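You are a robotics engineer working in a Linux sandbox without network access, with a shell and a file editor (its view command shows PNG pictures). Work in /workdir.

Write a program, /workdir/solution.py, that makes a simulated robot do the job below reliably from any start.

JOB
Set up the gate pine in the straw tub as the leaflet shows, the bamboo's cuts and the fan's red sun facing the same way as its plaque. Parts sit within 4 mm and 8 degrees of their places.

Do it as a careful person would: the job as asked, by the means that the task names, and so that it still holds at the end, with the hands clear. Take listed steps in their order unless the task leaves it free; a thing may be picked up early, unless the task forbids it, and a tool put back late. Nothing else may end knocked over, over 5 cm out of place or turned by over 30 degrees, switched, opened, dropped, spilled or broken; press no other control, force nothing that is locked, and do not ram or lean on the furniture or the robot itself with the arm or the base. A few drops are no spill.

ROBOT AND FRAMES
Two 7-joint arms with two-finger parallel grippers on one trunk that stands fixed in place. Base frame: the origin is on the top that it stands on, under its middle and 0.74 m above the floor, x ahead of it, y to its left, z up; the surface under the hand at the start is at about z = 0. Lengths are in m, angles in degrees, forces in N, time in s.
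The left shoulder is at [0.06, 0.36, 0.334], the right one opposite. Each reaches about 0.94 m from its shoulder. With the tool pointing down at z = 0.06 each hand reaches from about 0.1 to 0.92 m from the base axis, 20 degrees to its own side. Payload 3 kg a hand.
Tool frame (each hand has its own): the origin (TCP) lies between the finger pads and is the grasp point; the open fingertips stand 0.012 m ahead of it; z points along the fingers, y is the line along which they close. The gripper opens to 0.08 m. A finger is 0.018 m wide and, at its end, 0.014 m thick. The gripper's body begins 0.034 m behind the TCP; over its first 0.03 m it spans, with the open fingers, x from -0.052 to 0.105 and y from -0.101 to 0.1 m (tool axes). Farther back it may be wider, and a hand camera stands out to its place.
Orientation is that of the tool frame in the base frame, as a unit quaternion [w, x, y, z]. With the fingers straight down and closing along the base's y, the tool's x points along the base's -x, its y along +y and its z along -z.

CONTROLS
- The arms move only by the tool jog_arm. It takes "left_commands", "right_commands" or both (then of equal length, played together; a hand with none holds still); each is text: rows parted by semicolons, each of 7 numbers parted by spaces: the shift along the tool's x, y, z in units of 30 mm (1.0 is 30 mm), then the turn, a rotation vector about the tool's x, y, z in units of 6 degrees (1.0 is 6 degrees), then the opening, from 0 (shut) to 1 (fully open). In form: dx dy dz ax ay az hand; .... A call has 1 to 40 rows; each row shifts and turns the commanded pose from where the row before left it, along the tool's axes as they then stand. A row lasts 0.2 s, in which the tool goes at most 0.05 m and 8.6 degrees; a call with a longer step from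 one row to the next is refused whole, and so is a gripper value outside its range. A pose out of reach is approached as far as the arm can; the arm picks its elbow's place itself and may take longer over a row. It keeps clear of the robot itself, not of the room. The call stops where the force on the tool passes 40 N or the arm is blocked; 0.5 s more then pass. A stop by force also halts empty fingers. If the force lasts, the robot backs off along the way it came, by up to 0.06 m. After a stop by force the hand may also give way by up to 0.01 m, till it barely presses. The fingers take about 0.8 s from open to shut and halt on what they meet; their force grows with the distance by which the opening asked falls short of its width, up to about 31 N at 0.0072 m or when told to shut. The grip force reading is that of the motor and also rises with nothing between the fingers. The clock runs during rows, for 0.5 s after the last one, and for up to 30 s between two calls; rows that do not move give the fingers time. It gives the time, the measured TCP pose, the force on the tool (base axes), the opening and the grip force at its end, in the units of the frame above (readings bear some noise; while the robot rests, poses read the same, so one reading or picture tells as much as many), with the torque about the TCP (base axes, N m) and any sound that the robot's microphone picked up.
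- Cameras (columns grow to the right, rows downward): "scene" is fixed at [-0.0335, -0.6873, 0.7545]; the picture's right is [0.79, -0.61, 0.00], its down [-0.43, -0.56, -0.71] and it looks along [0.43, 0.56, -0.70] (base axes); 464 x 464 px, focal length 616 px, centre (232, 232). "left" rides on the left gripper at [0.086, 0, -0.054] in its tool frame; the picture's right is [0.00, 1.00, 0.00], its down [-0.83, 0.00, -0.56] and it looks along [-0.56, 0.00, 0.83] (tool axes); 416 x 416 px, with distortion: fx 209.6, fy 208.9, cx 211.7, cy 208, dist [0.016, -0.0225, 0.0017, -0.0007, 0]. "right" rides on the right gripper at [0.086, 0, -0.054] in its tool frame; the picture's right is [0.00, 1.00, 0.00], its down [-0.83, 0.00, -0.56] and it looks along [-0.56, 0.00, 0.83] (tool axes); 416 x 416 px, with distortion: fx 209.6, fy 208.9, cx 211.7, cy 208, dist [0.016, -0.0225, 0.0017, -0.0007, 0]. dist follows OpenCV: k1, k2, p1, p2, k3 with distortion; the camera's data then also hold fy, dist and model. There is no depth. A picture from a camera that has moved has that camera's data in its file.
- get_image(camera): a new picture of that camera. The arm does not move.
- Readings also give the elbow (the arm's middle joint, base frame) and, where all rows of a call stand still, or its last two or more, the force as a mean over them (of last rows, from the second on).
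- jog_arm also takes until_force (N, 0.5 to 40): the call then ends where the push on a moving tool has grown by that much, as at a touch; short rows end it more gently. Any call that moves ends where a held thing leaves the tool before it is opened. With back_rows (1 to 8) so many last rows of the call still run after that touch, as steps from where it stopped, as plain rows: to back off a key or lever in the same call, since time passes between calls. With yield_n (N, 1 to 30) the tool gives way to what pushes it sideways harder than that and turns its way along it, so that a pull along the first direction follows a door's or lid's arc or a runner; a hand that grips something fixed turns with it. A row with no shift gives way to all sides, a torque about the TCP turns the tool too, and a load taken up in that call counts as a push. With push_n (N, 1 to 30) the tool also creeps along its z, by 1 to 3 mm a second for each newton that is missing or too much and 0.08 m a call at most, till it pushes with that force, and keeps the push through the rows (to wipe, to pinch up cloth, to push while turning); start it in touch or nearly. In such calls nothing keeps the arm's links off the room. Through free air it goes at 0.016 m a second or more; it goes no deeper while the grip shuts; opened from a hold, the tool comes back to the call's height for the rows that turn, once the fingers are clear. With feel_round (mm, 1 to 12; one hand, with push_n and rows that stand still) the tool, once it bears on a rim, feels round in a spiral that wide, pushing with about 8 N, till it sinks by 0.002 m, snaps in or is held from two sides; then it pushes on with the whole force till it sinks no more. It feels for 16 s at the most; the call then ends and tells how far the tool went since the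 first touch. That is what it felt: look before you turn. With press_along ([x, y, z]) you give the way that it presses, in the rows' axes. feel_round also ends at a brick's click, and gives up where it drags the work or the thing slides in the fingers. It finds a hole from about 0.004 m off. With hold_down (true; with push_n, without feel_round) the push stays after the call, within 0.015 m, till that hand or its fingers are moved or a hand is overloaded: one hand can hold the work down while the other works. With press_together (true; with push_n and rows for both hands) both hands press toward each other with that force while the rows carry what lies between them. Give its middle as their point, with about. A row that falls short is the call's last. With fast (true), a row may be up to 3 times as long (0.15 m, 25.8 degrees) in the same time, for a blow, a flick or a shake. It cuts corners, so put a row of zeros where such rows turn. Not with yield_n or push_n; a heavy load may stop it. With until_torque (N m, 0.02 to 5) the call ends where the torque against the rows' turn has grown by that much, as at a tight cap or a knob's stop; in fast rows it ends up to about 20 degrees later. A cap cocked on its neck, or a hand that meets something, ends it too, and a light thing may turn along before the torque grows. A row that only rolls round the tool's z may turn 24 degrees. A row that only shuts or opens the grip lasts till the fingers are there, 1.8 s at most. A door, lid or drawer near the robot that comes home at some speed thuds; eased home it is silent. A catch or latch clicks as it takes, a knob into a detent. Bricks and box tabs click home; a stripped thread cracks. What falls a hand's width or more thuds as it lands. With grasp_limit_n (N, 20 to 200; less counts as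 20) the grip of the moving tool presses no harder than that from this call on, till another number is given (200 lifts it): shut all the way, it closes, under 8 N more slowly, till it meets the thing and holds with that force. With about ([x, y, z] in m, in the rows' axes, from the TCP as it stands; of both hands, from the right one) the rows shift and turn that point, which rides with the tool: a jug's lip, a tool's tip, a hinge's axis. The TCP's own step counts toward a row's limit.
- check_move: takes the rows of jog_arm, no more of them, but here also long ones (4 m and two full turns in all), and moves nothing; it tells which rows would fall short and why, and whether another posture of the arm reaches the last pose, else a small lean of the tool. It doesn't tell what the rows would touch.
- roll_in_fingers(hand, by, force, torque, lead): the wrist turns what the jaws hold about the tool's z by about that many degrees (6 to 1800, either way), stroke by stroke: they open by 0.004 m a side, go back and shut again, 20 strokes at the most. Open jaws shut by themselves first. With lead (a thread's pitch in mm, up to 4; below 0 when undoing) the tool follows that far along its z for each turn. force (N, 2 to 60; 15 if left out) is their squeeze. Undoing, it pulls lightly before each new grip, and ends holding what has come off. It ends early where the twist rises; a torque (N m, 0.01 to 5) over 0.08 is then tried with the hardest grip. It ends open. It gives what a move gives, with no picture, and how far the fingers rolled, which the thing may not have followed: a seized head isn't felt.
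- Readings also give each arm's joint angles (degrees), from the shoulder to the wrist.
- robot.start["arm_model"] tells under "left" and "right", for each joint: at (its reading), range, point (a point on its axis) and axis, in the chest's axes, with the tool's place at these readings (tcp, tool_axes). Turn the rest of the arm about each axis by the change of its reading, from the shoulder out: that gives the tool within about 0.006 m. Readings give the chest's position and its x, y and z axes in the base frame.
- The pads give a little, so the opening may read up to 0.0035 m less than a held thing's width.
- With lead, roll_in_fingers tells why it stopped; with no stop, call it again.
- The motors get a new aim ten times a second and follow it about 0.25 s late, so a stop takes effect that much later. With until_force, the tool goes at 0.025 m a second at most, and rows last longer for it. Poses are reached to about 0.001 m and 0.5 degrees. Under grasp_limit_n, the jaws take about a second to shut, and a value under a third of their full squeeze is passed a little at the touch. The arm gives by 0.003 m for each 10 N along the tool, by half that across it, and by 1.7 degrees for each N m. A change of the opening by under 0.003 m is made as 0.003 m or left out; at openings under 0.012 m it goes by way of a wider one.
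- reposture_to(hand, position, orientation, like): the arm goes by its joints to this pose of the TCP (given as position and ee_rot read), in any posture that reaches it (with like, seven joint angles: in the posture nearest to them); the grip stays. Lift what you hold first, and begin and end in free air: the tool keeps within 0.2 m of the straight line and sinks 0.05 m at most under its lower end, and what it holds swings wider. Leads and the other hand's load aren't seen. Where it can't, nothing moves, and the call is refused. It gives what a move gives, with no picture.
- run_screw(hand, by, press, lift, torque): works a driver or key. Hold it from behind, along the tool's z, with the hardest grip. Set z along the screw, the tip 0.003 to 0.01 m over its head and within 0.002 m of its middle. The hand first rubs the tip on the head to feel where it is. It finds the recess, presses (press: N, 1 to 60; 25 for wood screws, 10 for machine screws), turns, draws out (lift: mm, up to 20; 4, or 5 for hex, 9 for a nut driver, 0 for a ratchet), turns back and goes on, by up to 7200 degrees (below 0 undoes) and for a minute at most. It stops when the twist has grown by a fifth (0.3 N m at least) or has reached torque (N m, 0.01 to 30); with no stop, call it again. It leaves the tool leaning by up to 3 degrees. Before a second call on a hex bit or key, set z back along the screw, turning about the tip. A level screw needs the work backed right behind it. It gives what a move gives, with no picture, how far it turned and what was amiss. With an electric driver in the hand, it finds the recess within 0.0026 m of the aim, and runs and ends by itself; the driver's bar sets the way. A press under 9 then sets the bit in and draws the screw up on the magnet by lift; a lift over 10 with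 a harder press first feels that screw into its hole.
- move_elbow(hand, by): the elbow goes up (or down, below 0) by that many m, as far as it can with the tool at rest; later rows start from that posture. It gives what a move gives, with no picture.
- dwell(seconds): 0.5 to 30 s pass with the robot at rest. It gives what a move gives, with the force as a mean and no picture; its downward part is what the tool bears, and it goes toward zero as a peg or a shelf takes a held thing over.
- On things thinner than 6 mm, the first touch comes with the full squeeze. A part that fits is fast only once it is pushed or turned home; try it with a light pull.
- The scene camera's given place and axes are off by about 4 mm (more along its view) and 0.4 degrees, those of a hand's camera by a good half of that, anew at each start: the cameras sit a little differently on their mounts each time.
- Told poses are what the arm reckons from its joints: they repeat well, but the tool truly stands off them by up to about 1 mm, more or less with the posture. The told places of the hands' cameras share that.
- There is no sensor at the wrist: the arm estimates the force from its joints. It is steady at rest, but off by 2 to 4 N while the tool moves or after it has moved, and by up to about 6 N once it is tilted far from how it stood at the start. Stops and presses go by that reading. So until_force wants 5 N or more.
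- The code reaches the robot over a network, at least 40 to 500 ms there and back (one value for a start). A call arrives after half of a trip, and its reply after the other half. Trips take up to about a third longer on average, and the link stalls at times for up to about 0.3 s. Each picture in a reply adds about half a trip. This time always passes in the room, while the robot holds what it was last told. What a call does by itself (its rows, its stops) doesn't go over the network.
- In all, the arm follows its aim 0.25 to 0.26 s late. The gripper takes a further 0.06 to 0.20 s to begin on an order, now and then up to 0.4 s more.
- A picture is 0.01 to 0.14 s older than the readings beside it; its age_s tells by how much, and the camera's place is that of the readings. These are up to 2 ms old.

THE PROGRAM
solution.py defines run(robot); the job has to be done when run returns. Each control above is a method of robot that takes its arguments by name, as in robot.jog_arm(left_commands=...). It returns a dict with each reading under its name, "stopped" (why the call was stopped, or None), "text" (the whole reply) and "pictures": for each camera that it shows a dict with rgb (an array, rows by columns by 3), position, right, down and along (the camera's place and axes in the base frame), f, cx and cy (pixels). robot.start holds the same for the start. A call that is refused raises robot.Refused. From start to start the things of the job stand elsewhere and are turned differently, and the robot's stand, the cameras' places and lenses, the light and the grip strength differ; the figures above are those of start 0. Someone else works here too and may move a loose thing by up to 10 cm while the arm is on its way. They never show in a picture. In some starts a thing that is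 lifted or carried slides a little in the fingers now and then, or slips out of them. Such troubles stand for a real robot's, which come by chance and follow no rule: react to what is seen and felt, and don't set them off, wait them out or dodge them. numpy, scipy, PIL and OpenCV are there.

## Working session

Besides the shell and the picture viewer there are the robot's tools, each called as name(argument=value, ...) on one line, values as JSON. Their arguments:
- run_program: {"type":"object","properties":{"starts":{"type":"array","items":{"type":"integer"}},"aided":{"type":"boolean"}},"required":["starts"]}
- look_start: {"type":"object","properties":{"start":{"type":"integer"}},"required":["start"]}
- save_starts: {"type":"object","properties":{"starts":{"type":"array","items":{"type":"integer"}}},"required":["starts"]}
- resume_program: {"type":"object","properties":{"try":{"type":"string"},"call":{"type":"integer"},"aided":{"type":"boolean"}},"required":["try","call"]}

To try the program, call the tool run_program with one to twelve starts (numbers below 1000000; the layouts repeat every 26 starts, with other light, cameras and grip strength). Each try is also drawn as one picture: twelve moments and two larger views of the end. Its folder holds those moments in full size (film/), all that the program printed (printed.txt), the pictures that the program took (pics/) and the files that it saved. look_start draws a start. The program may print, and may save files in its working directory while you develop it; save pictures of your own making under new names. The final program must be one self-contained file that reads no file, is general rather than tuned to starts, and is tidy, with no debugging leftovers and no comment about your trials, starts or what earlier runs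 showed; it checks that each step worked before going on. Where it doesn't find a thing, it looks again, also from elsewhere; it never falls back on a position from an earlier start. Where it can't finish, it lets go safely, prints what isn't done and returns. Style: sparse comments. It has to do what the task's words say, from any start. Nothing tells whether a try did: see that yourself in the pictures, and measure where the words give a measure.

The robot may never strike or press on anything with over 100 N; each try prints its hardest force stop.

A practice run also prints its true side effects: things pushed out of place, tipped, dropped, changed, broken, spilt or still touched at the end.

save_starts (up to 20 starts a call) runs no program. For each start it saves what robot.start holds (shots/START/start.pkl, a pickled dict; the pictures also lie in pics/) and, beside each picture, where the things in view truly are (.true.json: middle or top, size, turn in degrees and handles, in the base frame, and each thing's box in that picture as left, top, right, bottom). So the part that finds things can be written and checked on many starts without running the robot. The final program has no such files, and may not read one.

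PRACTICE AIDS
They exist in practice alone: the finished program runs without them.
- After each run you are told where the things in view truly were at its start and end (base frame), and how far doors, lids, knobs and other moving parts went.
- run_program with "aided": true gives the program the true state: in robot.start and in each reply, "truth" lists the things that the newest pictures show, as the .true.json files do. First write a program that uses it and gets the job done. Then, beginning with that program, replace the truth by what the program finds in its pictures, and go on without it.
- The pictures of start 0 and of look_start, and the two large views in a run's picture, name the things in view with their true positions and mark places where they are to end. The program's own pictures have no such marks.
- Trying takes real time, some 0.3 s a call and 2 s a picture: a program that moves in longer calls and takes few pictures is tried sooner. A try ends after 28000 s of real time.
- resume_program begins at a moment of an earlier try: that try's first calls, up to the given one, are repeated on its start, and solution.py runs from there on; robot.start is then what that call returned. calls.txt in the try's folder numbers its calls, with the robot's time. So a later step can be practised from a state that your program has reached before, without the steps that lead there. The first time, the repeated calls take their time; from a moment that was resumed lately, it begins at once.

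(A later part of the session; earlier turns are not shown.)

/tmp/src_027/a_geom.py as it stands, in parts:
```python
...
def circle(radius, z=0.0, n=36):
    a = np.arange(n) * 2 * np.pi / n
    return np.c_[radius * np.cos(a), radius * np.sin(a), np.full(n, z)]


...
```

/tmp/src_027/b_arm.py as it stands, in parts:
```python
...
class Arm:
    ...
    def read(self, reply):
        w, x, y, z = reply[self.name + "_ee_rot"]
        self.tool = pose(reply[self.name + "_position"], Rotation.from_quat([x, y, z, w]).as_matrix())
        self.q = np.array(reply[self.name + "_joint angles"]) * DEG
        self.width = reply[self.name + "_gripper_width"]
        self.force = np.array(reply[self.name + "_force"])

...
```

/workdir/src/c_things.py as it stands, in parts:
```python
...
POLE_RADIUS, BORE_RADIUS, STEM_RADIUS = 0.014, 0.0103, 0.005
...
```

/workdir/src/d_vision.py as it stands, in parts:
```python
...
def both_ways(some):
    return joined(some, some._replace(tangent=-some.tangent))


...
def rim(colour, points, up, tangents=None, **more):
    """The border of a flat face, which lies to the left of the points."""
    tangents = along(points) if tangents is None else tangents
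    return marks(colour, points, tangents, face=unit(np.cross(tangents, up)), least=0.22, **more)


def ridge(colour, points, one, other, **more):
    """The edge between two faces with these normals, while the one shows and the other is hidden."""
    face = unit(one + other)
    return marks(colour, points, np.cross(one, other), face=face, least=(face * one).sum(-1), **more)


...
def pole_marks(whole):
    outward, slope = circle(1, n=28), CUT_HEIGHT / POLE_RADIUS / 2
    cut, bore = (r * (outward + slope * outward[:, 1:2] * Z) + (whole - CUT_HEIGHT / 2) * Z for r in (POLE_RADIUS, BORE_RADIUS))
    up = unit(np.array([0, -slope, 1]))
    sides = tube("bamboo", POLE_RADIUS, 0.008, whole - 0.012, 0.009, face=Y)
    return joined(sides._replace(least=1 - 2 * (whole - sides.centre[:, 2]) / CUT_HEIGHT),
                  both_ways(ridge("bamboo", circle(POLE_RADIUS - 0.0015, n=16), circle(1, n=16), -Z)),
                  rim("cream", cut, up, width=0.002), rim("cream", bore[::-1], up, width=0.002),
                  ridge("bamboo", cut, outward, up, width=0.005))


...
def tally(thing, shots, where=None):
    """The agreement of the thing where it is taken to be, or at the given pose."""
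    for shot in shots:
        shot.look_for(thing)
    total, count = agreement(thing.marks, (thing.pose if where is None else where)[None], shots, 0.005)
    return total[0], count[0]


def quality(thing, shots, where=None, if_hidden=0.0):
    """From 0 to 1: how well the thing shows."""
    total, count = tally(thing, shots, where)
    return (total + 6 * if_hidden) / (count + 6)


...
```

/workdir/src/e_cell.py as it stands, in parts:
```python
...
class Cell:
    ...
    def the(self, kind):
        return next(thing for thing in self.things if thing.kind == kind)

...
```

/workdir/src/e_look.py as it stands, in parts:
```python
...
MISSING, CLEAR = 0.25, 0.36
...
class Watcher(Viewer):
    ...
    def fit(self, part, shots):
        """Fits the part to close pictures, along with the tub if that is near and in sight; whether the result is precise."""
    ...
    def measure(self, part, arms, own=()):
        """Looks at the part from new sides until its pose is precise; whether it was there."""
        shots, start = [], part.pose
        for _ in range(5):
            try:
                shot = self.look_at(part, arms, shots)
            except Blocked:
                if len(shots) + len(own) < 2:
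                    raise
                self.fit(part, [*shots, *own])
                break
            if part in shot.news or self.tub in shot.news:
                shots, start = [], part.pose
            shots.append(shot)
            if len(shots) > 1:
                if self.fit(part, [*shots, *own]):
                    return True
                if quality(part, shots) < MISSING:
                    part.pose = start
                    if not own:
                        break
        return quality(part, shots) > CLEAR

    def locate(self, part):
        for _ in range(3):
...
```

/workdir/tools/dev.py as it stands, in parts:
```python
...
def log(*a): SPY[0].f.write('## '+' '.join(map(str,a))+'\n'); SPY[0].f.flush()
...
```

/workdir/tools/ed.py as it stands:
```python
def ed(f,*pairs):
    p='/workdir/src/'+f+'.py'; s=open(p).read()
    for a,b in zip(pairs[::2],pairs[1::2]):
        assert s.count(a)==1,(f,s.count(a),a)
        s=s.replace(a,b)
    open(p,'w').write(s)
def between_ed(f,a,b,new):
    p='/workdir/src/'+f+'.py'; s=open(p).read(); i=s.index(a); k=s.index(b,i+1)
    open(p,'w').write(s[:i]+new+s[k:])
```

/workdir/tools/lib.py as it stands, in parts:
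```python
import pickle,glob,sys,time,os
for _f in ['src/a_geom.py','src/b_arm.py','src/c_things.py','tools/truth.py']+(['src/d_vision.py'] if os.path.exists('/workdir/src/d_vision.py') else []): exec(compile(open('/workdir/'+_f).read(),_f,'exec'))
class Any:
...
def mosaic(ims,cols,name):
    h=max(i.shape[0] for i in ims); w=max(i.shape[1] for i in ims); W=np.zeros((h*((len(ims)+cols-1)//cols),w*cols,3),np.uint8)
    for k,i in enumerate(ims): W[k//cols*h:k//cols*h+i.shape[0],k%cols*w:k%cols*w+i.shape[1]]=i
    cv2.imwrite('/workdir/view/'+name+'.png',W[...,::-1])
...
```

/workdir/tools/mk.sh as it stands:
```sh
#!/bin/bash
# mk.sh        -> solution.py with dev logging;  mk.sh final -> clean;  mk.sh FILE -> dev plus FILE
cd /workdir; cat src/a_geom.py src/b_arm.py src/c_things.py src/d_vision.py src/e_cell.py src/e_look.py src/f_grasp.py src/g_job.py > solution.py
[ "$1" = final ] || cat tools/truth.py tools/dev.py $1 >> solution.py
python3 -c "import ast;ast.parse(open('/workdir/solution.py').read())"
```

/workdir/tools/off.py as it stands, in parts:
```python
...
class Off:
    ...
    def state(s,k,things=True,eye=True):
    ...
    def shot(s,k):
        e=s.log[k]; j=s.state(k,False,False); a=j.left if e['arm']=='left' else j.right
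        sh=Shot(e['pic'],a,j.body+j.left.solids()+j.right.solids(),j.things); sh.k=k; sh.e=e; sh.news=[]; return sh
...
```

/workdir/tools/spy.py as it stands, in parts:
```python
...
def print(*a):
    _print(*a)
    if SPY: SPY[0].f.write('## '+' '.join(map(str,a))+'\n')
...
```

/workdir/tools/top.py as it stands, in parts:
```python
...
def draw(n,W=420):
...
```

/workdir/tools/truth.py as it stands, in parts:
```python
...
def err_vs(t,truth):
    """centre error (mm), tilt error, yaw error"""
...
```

View /workdir/view/a177.png

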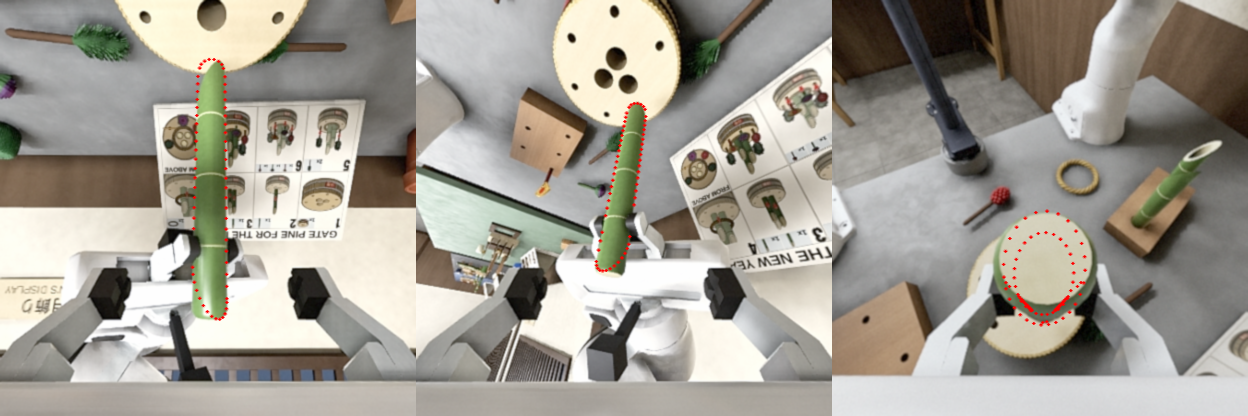

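```bash
cd /workdir; cat > /tmp/e1.py <<'EOF'
exec(open('/workdir/tools/ed.py').read())
ed('d_vision','''                  both_ways(ridge("bamboo", circle(POLE_RADIUS - 0.0015, n=16), circle(1, n=16), -Z)),
''','''                  both_ways(ridge("bamboo", circle(POLE_RADIUS - 0.0015, n=16), circle(1, n=16), -Z)),
                  rim("cream", circle(POLE_RADIUS - 0.002, n=16)[::-1], -Z, sharp=0.0),
''')
EOF
python3 /tmp/e1.py
cat > /tmp/t1.py <<'EOF'
exec(open('/workdir/tools/off.py').read())
o=Off('028_start177')
ims=[]
for ks in ([64,65,63],[27,28],[33,34],[41,42,40],[48,49,47],[55,56,54],[71,72,70],[16,17]):
    shots=[o.shot(k) for k in ks]; j=o.state(max(ks)); p=j.the('tall pole')
    t=time.time(); r=j.fit(p,shots); e=err_vs(p,o.log[max(ks)]['truth'])
    print(ks,r,[round(float(quality(p,[s])),2) for s in shots],e[0].round(1),round(e[1],1),round(e[2],1),'%.1fs'%(time.time()-t), tally(p,shots))
    if not ims: ims=[draw(s,[(p,p.pose,(255,0,0))],scale=1) for s in shots]
mosaic(ims,3,'a177')
EOF
python3 /tmp/t1.py;  grep "^##" runs/028_start179/spy.txt | cut -c1-150 | grep -v "^## find" | sed -n 1,140p
```

```text
[64, 65, 63] False [0.82, 0.77, 0.27] [0.9 0.4 0.3] -0.5 -1.5 2.8s (np.float32(137.02615), np.float64(204.0))
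[27, 28] True [0.76, 0.69] [0.6 2.  0.4] 0.1 -0.4 1.8s (np.float32(116.156395), np.float64(146.0))
[33, 34] True [0.61, 0.77] [1.1 0.5 0.4] 0.4 -0.2 1.9s (np.float32(105.42142), np.float64(146.0))
[41, 42, 40] False [0.68, 0.87, 0.81] [0.6 0.3 0. ] 0.2 2.1 2.8s (np.float32(135.63817), np.float64(158.0))
[48, 49, 47] False [0.87, 0.69, 0.73] [0.5 0.5 0.1] -0.5 -0.9 2.8s (np.float32(134.41508), np.float64(161.0))
[55, 56, 54] False [0.86, 0.69, 0.81] [1.4 0.6 0.1] -0.3 -1.3 2.7s (np.float32(133.04106), np.float64(155.0))
[71, 72, 70] False [0.85, 0.88, 0.29] [-1.5 -0.1  0.2] -0.4 -0.9 2.8s (np.float32(139.5412), np.float64(191.0))
[16, 17] True [0.73, 0.69] [-1.4  2.   1.7] 0.5 0.2 2.2s (np.float32(112.806496), np.float64(145.0))
## overview
## overview
## NEWS berry e[5.4, -10.3, -0.3] t-0.8 y0.0 !!!
## calibrated e[-1.0, -0.0, -0.5] t0.0 y-0.2 [[-1.8, -4.6, 2.6], [-1.3, -0.5, 3.6]]
## poles ['e[-2.3, -0.5, 0.8] t0.4 y-2.6', 'e[-1.5, -1.2, 1.4] t0.2 y-0.2', 'e[-1.7, -0.6, 1.0] t0.4 y-0.3']
## ===== tall pole tall pole t=125
## fit tall pole [16, 17] ok q [0.64, 0.78] sd [0.76, 0.7, 0.42] 0.7 e[-2.0, -0.6, 1.5] t0.4 y-0.4 tub 
## plan_pick tall pole tall pole right price 2.4 at [0.0, 0.0, 204.0] lean 25 w28 cpu 3
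## PRINT the tall pole slipped out of the right hand
## overview
## NEWS berry e[1.0, -3.4, -0.2] t-0.9 y0.0
## overview
## NEWS pine e[2.8, 1.0, 10.7] t10.5 y0.0 !!!
## NEWS pine e[-4.6, 18.6, 5.4] t-1.5 y0.0 !!!
## fit tall pole [34, 35] NO q [0.63, 0.68] sd [0.51, 1.01, 0.43] 0.7 e[-1.2, 0.0, 0.4] t-0.2 y-0.5 tub 
## fit tall pole [34, 35, 36] ok q [0.64, 0.68, 0.59] sd [0.47, 0.67, 0.35] 0.4 e[-1.5, -0.0, 0.8] t-0.3 y-0.3 tub 
## plan_pick tall pole tall pole right price 4.6 at [0.0, 0.0, 204.0] lean 25 w28 cpu 2
## plan_place right price 0.5 at [0.0, -0.0, 204.0] lean 25 w28 
## insert
## NEWS pine e[-1.7, -0.7, 5.4] t-1.5 y0.0 !!!
## fit tall pole [40, 41, 39] ok q [0.76, 0.89, 0.53] sd [0.41, 0.46, 0.24] 0.7 e[-0.7, -0.8, 1.3] t0.2 y0.1 tub e[-0.3, -0.3, -0.5] t0.0 y-0.3
## gauge 2.1
## plan_place right price 0.5 at [1.0, -0.0, 204.0] lean 25 w28 again
## slippage 0.0 e[0.3, -0.7, 1.6] t0.2 y-0.3
## NEWS pine e[13.1, 8.8, 10.6] t10.5 y0.0 !!!
## fit tall pole [45, 46] ok q [0.74, 0.58] sd [0.6, 0.55, 0.23] 0.4 e[-1.2, -2.3, 1.6] t0.3 y0.0 tub e[-1.1, -1.6, -0.5] t0.0 y-0.3
## misfit tall pole 0.11 [-0.  -1.1  1.1] 0.3
## plan_pick medium pole medium pole left price 4.1 at [0.0, 4.0, 106.0] lean 77 w28 cpu 2
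## plan_pick short pole short pole left price 7.2 at [3.0, -3.0, 114.0] lean 90 w28 cpu 2
## plan_pick short pole short pole left price 6.9 at [1.0, 4.0, 71.0] lean 77 w28 cpu 3
## plan_pick medium pole medium pole left price 5.5 at [0.0, 4.0, 151.0] lean 64 w28 cpu 3
## ===== medium pole medium pole t=395
## fit medium pole [47, 48] ok q [0.57, 0.79] sd [0.85, 0.61, 0.45] 0.7 e[-2.4, 0.1, 0.8] t0.7 y0.6 tub 
## plan_pick medium pole medium pole left price 4.1 at [0.0, 4.0, 106.0] lean 77 w28 cpu 3
## plan_place None 
## plan_handover ('right price 0.0 at [-2.0, -3.0, 151.0] lean 64 w28', np.float64(4.0)) cpu 1
## hand_over
## fit medium pole [52, 53, 51] ok q [0.77, 0.76, 0.23] sd [0.4, 0.46, 0.37] 0.5 e[-2.0, 0.3, 0.8] t0.1 y0.2 tub 
## gauge 5.6
## slippage 0.0 e[-2.0, 0.3, 0.6] t0.1 y0.2
## plan_place right price 0.5 at [-1.0, -3.0, 151.0] lean 64 w28 
## insert
## fit medium pole [58, 59, 57] ok q [0.65, 0.81, 0.46] sd [0.46, 0.45, 0.27] 0.9 e[1.3, -1.1, 0.9] t0.1 y0.3 tub e[0.9, -0.9, -0.5] t0.0 y-0.3
## gauge 2.0
## plan_place right price 0.6 at [-1.0, -2.0, 151.0] lean 64 w28 again
## slippage 0.0 e[1.4, -0.9, 4.6] t0.1 y-6.6 !!!
## fit medium pole [63, 64] ok q [0.64, 0.7] sd [0.56, 0.57, 0.21] 0.4 e[-1.1, -1.6, 0.8] t0.6 y0.4 tub e[-1.2, -1.6, -0.5] t0.0 y-0.2
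## misfit medium pole 0.82 [0.3 0.  0.8] 6.6
## plan_pick medium pole medium pole left price 2.6 at [0.0, 0.0, 150.0] lean 50 w28 cpu 1
## NEWS pine e[8.1, 1.1, 10.6] t10.6 y0.0 !!!
## plan_place left price 0.8 at [0.0, -0.0, 148.0] lean 50 w28 
## insert
## NEWS twine ?
## fit medium pole [68, 69, 67] ok q [0.86, 0.85, 0.36] sd [0.43, 0.44, 0.29] 0.8 e[-1.7, -0.1, 1.7] t-0.4 y-0.6 tub e[-1.6, 0.2, -0.5] t0.0 y-0.3
## gauge 2.1
## plan_place left price 0.7 at [1.0, -1.0, 148.0] lean 50 w28 again
## slippage 0.0 e[-1.5, -0.4, 1.3] t0.1 y-0.5
## fit medium pole [73, 74] ok q [0.67, 0.6] sd [0.58, 0.56, 0.21] 0.4 e[-1.2, -1.3, 0.7] t0.7 y-0.3 tub e[-1.0, -1.5, -0.5] t0.0 y-0.2
## misfit medium pole 0.13 [1.6 0.3 0.7] -0.1
## ===== short pole short pole t=650
## fit short pole [75, 76] ok q [0.71, 0.79] sd [0.64, 0.69, 0.42] 0.5 e[-2.6, -0.9, 1.4] t1.1 y0.3 tub 
## plan_pick short pole short pole left price 6.7 at [3.0, -3.0, 93.0] lean 77 w28 cpu 2
## plan_place left price 4.1 at [3.0, -2.0, 93.0] lean 77 w28 
## insert
## fit short pole [80, 81, 79] ok q [0.58, 0.8, 0.57] sd [0.45, 0.41, 0.25] 0.5 e[-1.0, -1.1, 1.3] t-0.7 y-0.4 tub e[-0.8, -0.5, -0.5] t0.0 y-0.4
## gauge 6.7
## plan_place left price 1.7 at [5.0, -4.0, 99.0] lean 77 w28 again
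## slippage 0.0 e[-0.5, -1.1, 1.4] t0.1 y0.5
## fit short pole [85, 86] ok q [0.75, 0.78] sd [0.54, 0.64, 0.18] 0.5 e[-0.5, 0.1, 1.2] t0.4 y1.1 tub e[-0.3, 0.4, -0.5] t0.0 y-0.2
## misfit short pole 0.14 [-1.5 -0.3  0.7] 0.3
## ===== ring ring t=770
## fit ring [87, 88] ok q [0.9, 0.91] sd [0.4, 0.4, 0.43] 0.0 e[1.0, 0.8, -0.1] t0.5 y0.0 tub 
## plan_pick ring ring right price 7.8 at [29.0, -34.0, 8.0] lean 0 w12 cpu 2
## plan_place None 
## plan_handover ('left price 0.0 at [-42.0, -25.0, 0.0] lean 90 w12', np.float64(7.2)) cpu 1
## hand_over
## fit ring [92, 93, 91] ok q [0.91, 0.87, 0.79] sd [0.32, 0.33, 0.34] 0.0 e[-0.3, -2.9, 0.9] t0.1 y0.0 tub 
## gauge 5.1
## slippage 0.0 e[-0.3, -2.9, 0.9] t0.1 y0.0
## plan_place left price 3.8 at [-43.0, 24.0, -1.0] lean 90 w15 
## insert
## fit ring [98, 99, 97] ok q [0.89, 0.85, 0.72] sd [0.38, 0.35, 0.31] 0.0 e[-1.8, 0.5, -0.5] t1.2 y0.0 tub e[-1.4, 1.1, -0.5] t0.0 y0.0
## gauge 6.5
## plan_place None again
## plan_place None 
## plan_handover ('right price 0.0 at [49.0, 1.0, 0.0] lean 90 w12', np.float64(10.1)) cpu 1
## plan_place None 
## plan_handover ('right price 0.0 at [49.0, 1.0, 0.0] lean 90 w12', np.float64(9.6)) cpu 1
## hand_over
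## fit ring [102, 103, 101] ok q [0.88, 0.85, 0.7] sd [0.37, 0.34, 0.33] 0.0 e[-1.6, 0.6, 0.7] t1.0 y0.0 tub 
## gauge 2.5
## slippage 0.0 e[-1.7, 0.4, 0.3] t1.0 y0.0
## plan_place right price 4.6 at [-43.0, 23.0, 1.0] lean 90 w15 
## insert
## fit ring [108, 109, 107] ok q [0.89, 0.9, 0.67] sd [0.37, 0.36, 0.3] 0.0 e[-0.2, -1.7, -0.4] t0.8 y0.0 tub e[-0.4, -1.1, -0.5] t0.0 y-0.2
## gauge 5.3
## plan_place None again
## plan_place right price 6.1 at [-40.0, 22.0, 1.0] lean 90 w15 
## plan_handover ('left price 0.0 at [-38.0, 31.0, 0.0] lean 90 w12', np.float64(9.4)) cpu 1
## insert
## fit ring [112, 113, 111] ok q [0.89, 0.88, 0.64] sd [0.34, 0.38, 0.29] 0.0 e[0.8, -1.4, -0.7] t-0.4 y0.0 tub e[0.0, -1.3, -0.5] t0.0 y-0.1
## gauge 1.6
## plan_place None again
## PRINT the right arm has no way down with the ring
## plan_place None 
## plan_handover ('left price 0.0 at [-38.0, 31.0, 0.0] lean 90 w12', np.float64(9.2)) cpu 1
## plan_place None 
## plan_handover ('left price 0.0 at [-38.0, 31.0, 0.0] lean 90 w12', np.float64(9.2)) cpu 1
## hand_over
## fit ring [116, 117, 115] ok q [0.89, 0.86, 0.57] sd [0.39, 0.38, 0.33] 0.0 e[-0.6, -2.7, -0.2] t-0.7 y0.0 tub 
## gauge 3.7
## slippage 0.0 e[-0.5, -2.8, 0.8] t-0.7 y0.0
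## plan_place left price 3.4 at [-42.0, 25.0, -0.0] lean 90 w15 
## insert
## fit ring [122, 123, 121] ok q [0.87, 0.85, 0.68] sd [0.34, 0.36, 0.31] 0.0 e[-2.0, 0.0, -0.0] t1.5 y0.0 tub e[-1.8, 0.8, -0.5] t0.0 y0.1
## gauge 3.4
## plan_place None again
## PRINT the left arm has no way down with the ring
## plan_place left price 7.2 at [-42.0, 21.0, -1.0] lean 92 w15 
## plan_handover ('right price 0.0 at [49.0, 1.0, 0.0] lean 90 w12', np.float64(13.2)) cpu 1
## insert
## fit ring [126, 127, 125] ok q [0.86, 0.87, 0.68] sd [0.33, 0.36, 0.3] 0.0 e[-1.9, 0.5, -0.7] t-1.7 y0.0 tub e[-2.3, 0.2, -0.5] t0.0 y-0.0
## gauge 0.9
## plan_place left price 6.5 at [-43.0, 21.0, -1.0] lean 92 w15 again
## slippage 0.0 e[-2.9, 0.7, -0.1] t1.2 y0.0
## fit ring [131, 132] NO q [0.7, 0.64] sd [0.43, 0.45, 0.46] 0.0 e[-0.4, -0.2, -1.3] t1.4 y0.0 tub e[0.2, -0.2, -0.5] t0.0 y-0.2
## fit ring [131, 132, 133] ok q [0.69, 0.65, 0.66] sd [0.35, 0.36, 0.26] 0.0 e[0.3, -0.5, -0.9] t0.6 y0.0 tub e[0.5, 0.1, -0.5] t0.0 y-0.2
## misfit ring 1.16 [-4.7  0.   0.1] 0.2
## nudge
## plan_nudge short 2.3 ('left', np.float64(2.4)) [-0.2 -4.6  0.1]
## fit ring [135, 136] NO q [0.74, 0.69] sd [0.46, 0.46, 0.49] 0.0 e[0.7, -1.6, -1.1] t2.1 y0.0 tub e[0.5, -0.6, -0.5] t0.0 y-0.3
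## fit ring [135, 136, 137] ok q [0.74, 0.69, 0.69] sd [0.37, 0.37, 0.29] 0.0 e[1.4, -0.4, -0.7] t1.9 y0.0 tub e[0.8, -0.4, -0.5] t0.0 y-0.2
## misfit ring 0.30 [-1.1  0.3  0.3] 0.2
## plan_pick pine left pine left price 2.2 at [1.0, 3.0, 62.0] lean 75 w10 cpu 6
## plan_pick pine right pine left price 2.6 at [-2.0, 2.0, 61.0] lean 90 w10 cpu 6
## plan_pick pine right pine left price 2.6 at [1.0, 3.0, 61.0] lean 90 w10 cpu 6
## plan_pick pine left pine left price 4.2 at [-3.0, 1.0, 62.0] lean 75 w10 cpu 6
## ===== pine left pine t=1187
## NEWS twine e[-3.1, 1.7, -0.0] t0.0 y0.0
## fit pine [138, 139] ok q [0.81, 0.85] sd [0.47, 0.58, 0.57] 0.0 e[-3.6, 0.0, 0.5] t0.3 y0.0 tub 
```

```bash
cd /workdir; grep "^##" runs/028_start179/spy.txt | cut -c1-150 | sed -n '/===== pine left/,/===== fan/p'
```

```text
## ===== pine left pine t=1187
## NEWS twine e[-3.1, 1.7, -0.0] t0.0 y0.0
## fit pine [138, 139] ok q [0.81, 0.85] sd [0.47, 0.58, 0.57] 0.0 e[-3.6, 0.0, 0.5] t0.3 y0.0 tub 
## plan_pick pine left pine left price 2.2 at [0.0, 3.0, 62.0] lean 75 w10 cpu 6
## plan_place left price 1.2 at [-3.0, 1.0, 62.0] lean 75 w10 
## insert
## fit pine [143, 144, 142] ok q [0.55, 0.47, 0.6] sd [0.46, 0.46, 0.55] 0.0 e[-0.3, -0.1, 2.4] t0.1 y0.0 tub e[-0.6, 0.8, -0.5] t0.0 y-0.5
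## gauge 3.8
## plan_place left price 1.0 at [-3.0, 0.0, 64.0] lean 78 w10 again
## slippage 0.0 e[-1.2, -0.5, 2.0] t0.4 y0.0
## fit pine [148, 149] ok q [0.55, 0.57] sd [0.68, 1.15, 0.62] 0.0 e[-0.5, -0.7, 4.9] t0.1 y0.0 !!! tub e[-1.2, 0.3, -0.5] t0.0 y-0.2
## misfit pine 0.28 [0.8 0.7 5.6] -0.4
## ===== pine right pine t=1322
## NEWS pine e[2.6, -0.7, 10.6] t10.5 y0.0 !!!
## NEWS pine e[17.4, 0.5, 9.9] t12.3 y0.0 !!!
## NEWS pine e[-0.2, 2.2, 10.0] t12.3 y0.0 !!!
## NEWS pine e[10.0, 1.1, 9.9] t12.3 y0.0 !!!
## NEWS pine e[-0.9, 1.3, 10.0] t12.4 y0.0 !!!
## plan_pick pine right pine left price 2.8 at [-3.0, 1.0, 61.0] lean 90 w10 cpu 6
## NEWS pine e[5.3, 0.7, 9.9] t12.4 y0.0 !!!
## PRINT the pine has moved
## NEWS pine e[20.3, -2.5, 10.1] t12.3 y0.0 !!!
## NEWS pine e[1.7, 10.1, 10.8] t12.2 y0.0 !!!
## NEWS pine e[21.9, -1.0, 10.9] t11.8 y0.0 !!!
## NEWS pine e[-0.3, 1.4, 10.9] t11.7 y0.0 !!!
## plan_pick pine right pine left price 3.2 at [-2.0, 2.0, 61.0] lean 90 w10 cpu 6
## PRINT the pine was not between the fingers
## NEWS pine e[16.7, -1.3, 10.9] t12.1 y0.0 !!!
## NEWS pine e[-0.3, 0.8, 11.0] t11.9 y0.0 !!!
## NEWS pine e[18.2, -1.6, 11.1] t12.0 y0.0 !!!
## NEWS pine e[-0.3, 1.9, 11.1] t12.0 y0.0 !!!
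## plan_pick pine right pine left price 5.2 at [-3.0, 1.0, 36.0] lean 105 w10 cpu 11
## NEWS pine e[4.7, 0.3, 11.0] t12.3 y0.0 !!!
## PRINT the pine has moved
## NEWS pine e[19.5, -3.3, 10.9] t12.3 y0.0 !!!
## NEWS pine e[0.2, 1.4, 11.0] t12.1 y0.0 !!!
## NEWS pine e[19.4, -2.7, 11.3] t12.3 y0.0 !!!
## NEWS pine e[0.2, 1.5, 11.3] t12.3 y0.0 !!!
## plan_pick pine right pine left price 5.3 at [-3.0, 1.0, 37.0] lean 90 w10 cpu 10
## PRINT the pine was not between the fingers
## NEWS pine e[16.9, -0.7, 11.2] t12.7 y0.0 !!!
## NEWS pine e[-0.5, 1.5, 11.2] t12.8 y0.0 !!!
## NEWS pine e[20.3, -0.1, 11.0] t13.2 y0.0 !!!
## NEWS pine e[-1.2, 1.4, 11.0] t13.3 y0.0 !!!
## plan_pick pine right pine left price 5.3 at [-3.0, 1.0, 61.0] lean 90 w10 cpu 10
## PRINT the pine was not between the fingers
## NEWS pine e[19.1, -3.3, 11.7] t14.0 y0.0 !!!
## NEWS pine e[0.3, 1.0, 11.7] t14.0 y0.0 !!!
## NEWS pine e[18.9, -3.3, 11.5] t14.0 y0.0 !!!
## NEWS pine e[1.1, 0.8, 11.6] t13.9 y0.0 !!!
## plan_pick pine right pine left price 5.6 at [-3.0, 1.0, 14.0] lean 75 w10 cpu 10
## NEWS pine e[2.6, -6.4, 11.4] t14.0 y0.0 !!!
## PRINT the pine has moved
## NEWS pine e[4.2, 2.2, 11.3] t14.0 y0.0 !!!
## NEWS pine e[20.0, -8.5, 11.3] t14.1 y0.0 !!!
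## NEWS pine e[1.4, 0.2, 11.3] t13.9 y0.0 !!!
## NEWS pine e[16.5, -1.9, 11.3] t14.1 y0.0 !!!
## NEWS pine e[0.4, 1.9, 11.1] t13.7 y0.0 !!!
## plan_pick pine right pine left price 6.0 at [-3.0, 1.0, 61.0] lean 90 w10 cpu 11
## NEWS pine e[8.9, 1.9, 11.2] t13.8 y0.0 !!!
## PRINT the pine has moved
## NEWS pine e[1.5, 1.1, 11.2] t13.6 y0.0 !!!
## NEWS pine e[20.2, -1.5, 10.8] t13.9 y0.0 !!!
## fit pine [193, 194] ok q [0.65, 0.75] sd [0.7, 0.49, 0.6] 0.0 e[-2.4, 1.1, 1.3] t0.3 y0.0 tub 
## plan_pick pine right pine left price 5.0 at [-3.0, 1.0, 62.0] lean 75 w10 cpu 6
## plan_place left price 1.7 at [1.0, -2.0, 62.0] lean 75 w10 
## insert
## fit pine [198, 199, 197] ok q [0.64, 0.76, 0.53] sd [0.37, 0.36, 0.44] 0.0 e[-1.7, -1.6, 0.7] t0.2 y0.0 tub e[-1.9, -1.2, -0.5] t0.0 y-0.2
## gauge 37.6
## plan_place None again
## plan_place None 
## plan_handover ('right price 0.0 at [1.0, 0.0, 121.0] lean 30 w38', np.float64(4.2)) cpu 5
## hand_over
## fit pine [202, 203, 201] ok q [0.8, 0.56, 0.58] sd [0.6, 0.37, 0.77] 0.0 e[-0.4, -0.3, 0.2] t0.1 y0.0 tub 
## gauge 1.9
## slippage 0.0 e[-0.3, -0.2, 0.2] t0.1 y0.0
## plan_place right price 0.6 at [1.0, 1.0, 121.0] lean 30 w38 
## insert
## PRINT the pine slipped out of the right hand
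## overview
## find pine q0.79 e[-0.8, -1.3, -0.1] t-0.3 y0.0
## fit pine [215, 216] ok q [0.8, 0.83] sd [0.65, 0.46, 0.51] 0.0 e[-3.0, 0.8, 0.3] t0.3 y0.0 tub 
## plan_pick pine right pine right price 5.2 at [-3.0, -1.0, 61.0] lean 90 w10 cpu 10
## plan_place None 
## plan_handover ('left price 0.0 at [2.0, 0.0, 119.0] lean 90 w38', np.float64(5.7)) cpu 5
## hand_over
## fit pine [220, 221, 219] ok q [0.83, 0.84, 0.67] sd [0.45, 0.39, 0.39] 0.0 e[-0.6, -1.9, 0.1] t0.6 y0.0 tub 
## gauge 2.2
## slippage 0.0 e[-0.5, -1.9, 0.1] t0.6 y0.0
## plan_place left price 0.6 at [2.0, 0.0, 118.0] lean 90 w38 
## insert
## fit pine [226, 227, 225] ok q [0.74, 0.71, 0.59] sd [0.51, 0.4, 0.44] 0.0 e[-1.3, -0.3, 2.2] t-0.3 y0.0 tub e[-1.6, -1.1, -0.5] t0.0 y-0.2
## gauge 2.6
## plan_place left price 0.7 at [1.0, -1.0, 117.0] lean 89 w38 again
## slippage 0.0 e[-1.2, -0.6, 1.3] t0.2 y0.0
## fit pine [231, 232] ok q [0.46, 0.52] sd [0.67, 0.81, 0.69] 0.0 e[-0.9, -2.0, 7.6] t-0.4 y0.0 !!! tub e[-0.7, -1.5, -0.5] t0.0 y-0.2
## misfit pine 0.37 [-1.  -0.3  8.1] 0.1
## ===== fan fan t=2170
## ===== pine left pine t=2692
## fit pine [300, 301] ok q [0.49, 0.53] sd [0.74, 0.74, 0.57] 0.0 e[0.6, -0.5, 4.7] t-1.2 y0.0 tub e[0.0, 0.2, -0.5] t0.0 y-0.2
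## misfit pine 0.24 [-0.4 -0.1  5.3] -0.4
## ===== pine right pine t=2715
## fit pine [302, 303] ok q [0.53, 0.54] sd [0.74, 0.98, 0.58] 0.0 e[-0.4, -0.7, 2.7] t1.0 y0.0 tub e[-0.6, -0.8, -0.5] t0.0 y-0.1
## misfit pine 0.27 [ 0.8 -2.7  3.3] -0.1
## ===== berry berry t=2741
## fit berry [304, 305] ok q [0.77, 0.75] sd [0.76, 0.81, 0.4] 0.0 e[-0.8, -0.7, 0.2] t0.6 y0.0 tub e[-0.7, -0.7, -0.5] t0.0 y0.1
## misfit berry 0.11 [-0.2 -1.3  0.2] -0.5
## ===== cabbage cabbage t=2770
## fit cabbage [306, 307] ok q [0.54, 0.62] sd [1.86, 1.55, 0.61] 0.0 e[-0.3, -1.8, -0.1] t4.5 y0.0 !!! tub e[-0.4, -0.7, -0.5] t0.0 y-0.3
## misfit cabbage 0.41 [-0. -4.  0.] 0.0
## ===== fan fan t=2782
```

```bash
cd /workdir; cat > /tmp/e1.py <<'EOF'
exec(open('/workdir/tools/ed.py').read())
ed('e_look','''        shots, start = [], part.pose
        for _ in range(5):
''','''        shots, start, fresh = [], part.pose, True
        for _ in range(5):
''','''            if part in shot.news or self.tub in shot.news:
                shots, start = [], part.pose
''','''            if part in shot.news or self.tub in shot.news:
                start = part.pose
                if shots and fresh:  # a second such change points to a wrong pose rather than to a move
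                    shots, fresh = [], False
''','''        return quality(part, shots) > CLEAR

    def locate''','''        return len(shots) + len(own) > 1 and quality(part, shots) > CLEAR

    def locate''')
EOF
python3 /tmp/e1.py; grep -n -B14 -A3 "did not get through" runs/028_start172/spy.txt | cut -c1-260 | head -120
```

```text
918-732 get_image {'camera': 'right'} shot 167
919-## fit berry [166, 167] ok q [0.86, 0.81] sd [0.57, 0.66, 0.47] 0.0 e[0.2, -0.4, 0.4] t0.5 y0.0 tub 
920-## plan_pick berry berry right price 17.3 at [-7.0, 1.0, 15.0] lean 105 w10 cpu 18
921-## plan_pick berry berry right price 11.2 at [-3.0, 1.0, 16.0] lean 105 w10 cpu 18
922-## SNUG berry 11.2
923-733 jog_arm {'right_commands': '2 rows'} t=1644.2 p=[0.2632, -0.4895, 0.0938] q=[28, 32, -63, 146, 34, 83, 96] w=0.0236 F=[4.2, -0.4, 2.5]  
924-734 jog_arm {'right_commands': '-0.1016 -0.2511 -0.2095 0.0006 0.0119 0.0074 0.3000'} t=1644.9 p=[0.2633, -0.4897, 0.1038] q=[30, 30, -66, 147, 32, 84, 97] w=0.0236 F=[4.1, 0.7, 1.3]  
925-735 reposture_to {'hand': 'right', 'like': [24, 29, -41, 121, 79, 43, -12]} t=1648.8 p=[0.6511, -0.4849, 0.142] q=[23, 28, -40, 122, 78, 42, -12] w=0.0236 F=[1.3, 1.2, 0.5]  
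926-736 reposture_to {'hand': 'right', 'like': [4, 17, -13, 136, 110, 10, -99]} t=1651.5 p=[0.5491, -0.4951, 0.1093] q=[5, 17, -14, 136, 109, 10, -98] w=0.0236 F=[3.6, -1.2, 1.4]  
927-737 reposture_to {'hand': 'right', 'like': [-17, 6, 16, 151, 142, -22, -186]} t=1654.3 p=[0.3491, -0.4594, 0.1238] q=[-19, 6, 18, 151, 140, -22, -185] w=0.0236 F=[1.3, -2.1, -0.2]  
928-738 reposture_to {'hand': 'right', 'like': [-9, 22, 21, 149, 154, -30, -205]} t=1655.6 p=[0.2732, -0.3623, 0.0677] q=[-16, 23, 31, 150, 147, -31, -197] w=0.0236 F=[2.5, 0.4, 0.6]  
929-739 jog_arm {'right_commands': '3 rows'} t=1656.7 p=[0.2383, -0.3642, 0.0498] q=[-15, 24, 32, 156, 141, -26, -188] w=0.0236 F=[1.4, 0.2, -0.5]  
930-740 get_image {'camera': 'right'} shot 168
931-741 jog_arm {'right_commands': '8 rows', 'until_force': 12} t=1657.8 p=[0.2373, -0.3629, 0.0486] q=[-13, 24, 31, 156, 140, -25, -186] w=0.0236 F=[1.9, 0.1, -0.8]  row 2 (row 2: the arm would meet the robot's body; short by 0.003 m and 0.0 degrees)
932:## PRINT the right arm did not get through: out of reach
933-742 jog_arm {'right_commands': '2 rows'} t=1658.8 p=[0.2421, -0.36, 0.0678] q=[-18, 21, 36, 156, 145, -29, -191] w=0.0236 F=[0.1, -0.4, -0.9]  
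934-743 reposture_to {'hand': 'right', 'like': [-19, 6, 18, 151, 140, -22, -185]} t=1660.1 p=[0.3491, -0.4597, 0.1241] q=[-27, 6, 27, 151, 139, -23, -184] w=0.0236 F=[2.1, 0.6, 0.4]  
935-744 reposture_to {'hand': 'right', 'like': [-10, -25, 9, 138, 70, 39, -92]} t=1663.0 p=[0.5811, -0.3042, 0.4672] q=[-11, -25, 10, 138, 71, 39, -93] w=0.0236 F=[4.5, 0.3, 0.3]  
--
946-755 get_image {'camera': 'right'} shot 170
947-## fit berry [169, 170] ok q [0.86, 0.83] sd [0.56, 0.64, 0.46] 0.0 e[-0.0, -0.5, 0.5] t0.6 y0.0 tub 
948-## plan_pick berry berry right price 17.2 at [-7.0, 1.0, 15.0] lean 105 w10 cpu 18
949-## plan_pick berry berry right price 11.5 at [-3.0, 1.0, 17.0] lean 90 w10 cpu 18
950-## SNUG berry 11.5
951-756 jog_arm {'right_commands': '2 rows'} t=1709.9 p=[0.2619, -0.4881, 0.0928] q=[28, 32, -63, 147, 34, 83, 95] w=0.0244 F=[3.1, 4.2, 2.3]  
952-757 jog_arm {'right_commands': '-0.1018 -0.2565 -0.1923 0.0103 -0.0077 -0.0230 0.3000'} t=1710.7 p=[0.2619, -0.4877, 0.1033] q=[30, 30, -66, 148, 33, 84, 97] w=0.0244 F=[4.0, 2.4, 1.5]  
953-758 reposture_to {'hand': 'right', 'like': [19, 23, -46, 138, -20, 48, 29]} t=1713.7 p=[0.3986, -0.6248, 0.0999] q=[19, 23, -45, 138, -21, 48, 29] w=0.0244 F=[-0.2, 2.0, -1.6]  
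954-759 reposture_to {'hand': 'right', 'like': [8, 17, -26, 128, -73, 13, -39]} t=1716.0 p=[0.6431, -0.5109, 0.185] q=[9, 17, -26, 128, -72, 14, -39] w=0.0244 F=[0.5, -0.5, -1.6]  
955-760 reposture_to {'hand': 'right', 'like': [-12, 20, -34, 147, -143, -8, -102]} t=1719.1 p=[0.3012, -0.5693, 0.0479] q=[-11, 20, -34, 147, -144, -8, -100] w=0.0244 F=[0.4, 1.2, 0.8]  
956-761 reposture_to {'hand': 'right', 'like': [6, 22, -25, 152, -154, -30, -105]} t=1721.1 p=[0.2437, -0.3769, 0.0682] q=[5, 22, -24, 152, -154, -30, -105] w=0.0244 F=[1.7, -0.3, 1.0]  
957-762 jog_arm {'right_commands': '2 rows'} t=1722.1 p=[0.239, -0.3733, 0.0505] q=[3, 24, -22, 152, -151, -27, -108] w=0.0244 F=[2.8, 0.8, 1.3]  
958-763 get_image {'camera': 'right'} shot 171
959-764 jog_arm {'right_commands': '8 rows', 'until_force': 12} t=1723.2 p=[0.2391, -0.3741, 0.0498] q=[3, 25, -22, 152, -151, -27, -108] w=0.0244 F=[1.5, 0.2, 1.4]  row 2 (row 2: the arm would meet the robot's body; short by 0.005 m and 0.0 degrees)
960:## PRINT the right arm did not get through: out of reach
961-765 jog_arm {'right_commands': '5 rows'} t=1724.8 p=[0.2377, -0.3199, 0.0778] q=[14, 18, -21, 155, -151, -30, -96] w=0.0244 F=[3.7, 0.4, -0.1]  
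962-766 reposture_to {'hand': 'right', 'like': [-11, 20, -34, 147, -144, -8, -100]} t=1727.0 p=[0.3023, -0.5685, 0.0479] q=[-11, 20, -34, 147, -145, -8, -99] w=0.0244 F=[1.7, 0.4, -0.2]  
963-767 reposture_to {'hand': 'right', 'like': [-6, -18, -17, 136, -72, 46, -50]} t=1730.2 p=[0.5191, -0.6416, 0.4121] q=[-6, -18, -17, 136, -72, 46, -50] w=0.0244 F=[0.9, -0.6, -3.2]  
--
974-778 get_image {'camera': 'right'} shot 173
975-## fit berry [172, 173] ok q [0.87, 0.83] sd [0.57, 0.64, 0.46] 0.0 e[0.1, -0.6, 0.5] t0.7 y0.0 tub 
976-## plan_pick berry berry right price 17.3 at [-7.0, 1.0, 15.0] lean 105 w10 cpu 18
977-## plan_pick berry berry right price 12.2 at [-3.0, 0.0, 16.0] lean 120 w10 cpu 18
978-## SNUG berry 12.2
979-779 jog_arm {'right_commands': '2 rows'} t=1776.4 p=[0.2619, -0.4879, 0.0926] q=[28, 31, -63, 147, 34, 82, 96] w=0.0245 F=[3.1, 2.5, 2.8]  
980-780 jog_arm {'right_commands': '-0.1165 -0.2388 -0.1843 0.0079 0.0123 0.0049 0.3000'} t=1777.2 p=[0.2617, -0.4882, 0.1025] q=[30, 29, -66, 148, 32, 83, 97] w=0.0245 F=[2.8, 0.7, 2.7]  
981-781 reposture_to {'hand': 'right', 'like': [-6, -18, -17, 136, -72, 46, -50]} t=1781.5 p=[0.5187, -0.6413, 0.4114] q=[-5, -18, -18, 136, -73, 46, -50] w=0.0245 F=[1.3, -0.3, -1.9]  
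982-782 reposture_to {'hand': 'right', 'like': [-11, 20, -34, 147, -145, -8, -99]} t=1783.9 p=[0.3018, -0.5677, 0.047] q=[-12, 20, -33, 147, -145, -8, -99] w=0.0245 F=[2.4, 1.7, -0.8]  
983-783 reposture_to {'hand': 'right', 'like': [-48, -14, 39, 152, -142, -19, 4]} t=1787.1 p=[0.4043, -0.3484, 0.1938] q=[-49, -14, 40, 152, -142, -19, 5] w=0.0245 F=[1.4, 0.1, -0.7]  
984-784 reposture_to {'hand': 'right', 'like': [-86, -47, 112, 157, -140, -30, 108]} t=1790.2 p=[0.2327, -0.3521, 0.0667] q=[-84, -49, 109, 159, -135, -31, 103] w=0.0245 F=[1.4, 0.8, -0.2]  
985-785 jog_arm {'right_commands': '2 rows'} t=1791.1 p=[0.2326, -0.352, 0.046] q=[-88, -51, 115, 157, -132, -29, 102] w=0.0245 F=[3.0, -0.3, -0.6]  
986-786 get_image {'camera': 'right'} shot 174
987-787 jog_arm {'right_commands': '8 rows', 'until_force': 12} t=1792.7 p=[0.2318, -0.3557, 0.0398] q=[-90, -51, 116, 158, -130, -27, 100] w=0.0245 F=[2.0, -0.6, -0.3]  row 4 (row 4: the arm would meet the robot's body; short by 0.005 m and 0.0 degrees)
988:## PRINT the right arm did not get through: out of reach
989-788 jog_arm {'right_commands': '2 rows'} t=1793.6 p=[0.2319, -0.3556, 0.0598] q=[-86, -50, 111, 158, -134, -30, 103] w=0.0245 F=[1.8, 1.1, -1.1]  
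990-789 reposture_to {'hand': 'right', 'like': [-49, -14, 40, 152, -142, -19, 5]} t=1796.7 p=[0.404, -0.3485, 0.1939] q=[-48, -14, 39, 152, -144, -19, 7] w=0.0245 F=[2.4, 1.8, -1.0]  
991-790 reposture_to {'hand': 'right', 'like': [-25, -34, 20, 139, -71, 40, 2]} t=1799.1 p=[0.5429, -0.4499, 0.5484] q=[-24, -34, 20, 138, -71, 40, 2] w=0.0245 F=[1.7, -0.6, -3.0]  
--
1002-801 get_image {'camera': 'right'} shot 176
1003-## fit berry [175, 176] ok q [0.86, 0.81] sd [0.57, 0.64, 0.46] 0.0 e[0.2, -0.4, 0.4] t0.5 y0.0 tub 
1004-## plan_pick berry berry right price 17.4 at [-7.0, 1.0, 15.0] lean 105 w10 cpu 17
1005-## plan_pick berry berry right price 12.8 at [-3.0, 1.0, 17.0] lean 90 w10 cpu 17
1006-## SNUG berry 12.8
1007-802 jog_arm {'right_commands': '2 rows'} t=1845.3 p=[0.261, -0.4885, 0.0931] q=[28, 32, -63, 147, 34, 83, 95] w=0.0241 F=[4.7, 2.6, 4.4]  
1008-803 jog_arm {'right_commands': '-0.1017 -0.2606 -0.1900 0.0109 0.0047 -0.0018 0.3000'} t=1846.1 p=[0.2615, -0.4879, 0.1037] q=[30, 30, -66, 148, 32, 84, 96] w=0.0241 F=[3.5, 2.4, 0.2]  
1009-804 reposture_to {'hand': 'right', 'like': [3, -2, -23, 143, -19, 62, 49]} t=1848.2 p=[0.4056, -0.5342, 0.1865] q=[9, -2, -29, 143, -19, 62, 50] w=0.0241 F=[1.4, 1.5, -1.4]  
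1010-805 reposture_to {'hand': 'right', 'like': [-24, -34, 19, 138, -71, 40, 2]} t=1850.1 p=[0.543, -0.4502, 0.5483] q=[-24, -34, 19, 138, -71, 41, 2] w=0.0241 F=[0.4, -0.4, -3.1]  
1011-806 reposture_to {'hand': 'right', 'like': [-48, -14, 39, 152, -144, -19, 7]} t=1852.6 p=[0.4039, -0.3483, 0.1932] q=[-50, -14, 40, 152, -141, -19, 4] w=0.0241 F=[1.1, -1.6, -0.2]  
1012-807 reposture_to {'hand': 'right', 'like': [16, 17, -21, 155, -150, -30, 85]} t=1855.2 p=[0.2387, -0.3109, 0.0802] q=[14, 17, -19, 155, -151, -30, 86] w=0.0241 F=[2.2, 1.3, 0.7]  
1013-808 jog_arm {'right_commands': '5 rows'} t=1856.8 p=[0.239, -0.3725, 0.0495] q=[2, 25, -21, 152, -151, -27, 72] w=0.0241 F=[1.4, 1.3, 0.8]  
1014-809 get_image {'camera': 'right'} shot 177
1015-810 jog_arm {'right_commands': '8 rows', 'until_force': 12} t=1857.9 p=[0.2391, -0.3723, 0.0496] q=[2, 24, -21, 152, -151, -27, 72] w=0.0241 F=[1.4, 1.4, 0.7]  row 2 (row 2: the arm would meet the robot's body; short by 0.005 m and 0.0 degrees)
1016:## PRINT the right arm did not get through: out of reach
1017-811 jog_arm {'right_commands': '5 rows'} t=1859.5 p=[0.2384, -0.3093, 0.0814] q=[17, 17, -21, 155, -150, -30, 86] w=0.0241 F=[1.9, 1.4, 0.2]  
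1018-812 reposture_to {'hand': 'right', 'like': [-50, -14, 40, 152, -141, -19, 4]} t=1862.2 p=[0.4039, -0.3486, 0.1931] q=[-49, -14, 40, 153, -141, -19, 4] w=0.0241 F=[3.5, 1.2, -0.2]  
1019-813 reposture_to {'hand': 'right', 'like': [-25, -34, 20, 139, -71, 40, 2]} t=1864.5 p=[0.542, -0.4515, 0.5467] q=[-24, -34, 19, 139, -71, 40, 2] w=0.0241 F=[1.3, -1.4, -2.8]  
```

```bash
cd /workdir; tools/mk.sh
```

```text
(no output)
```

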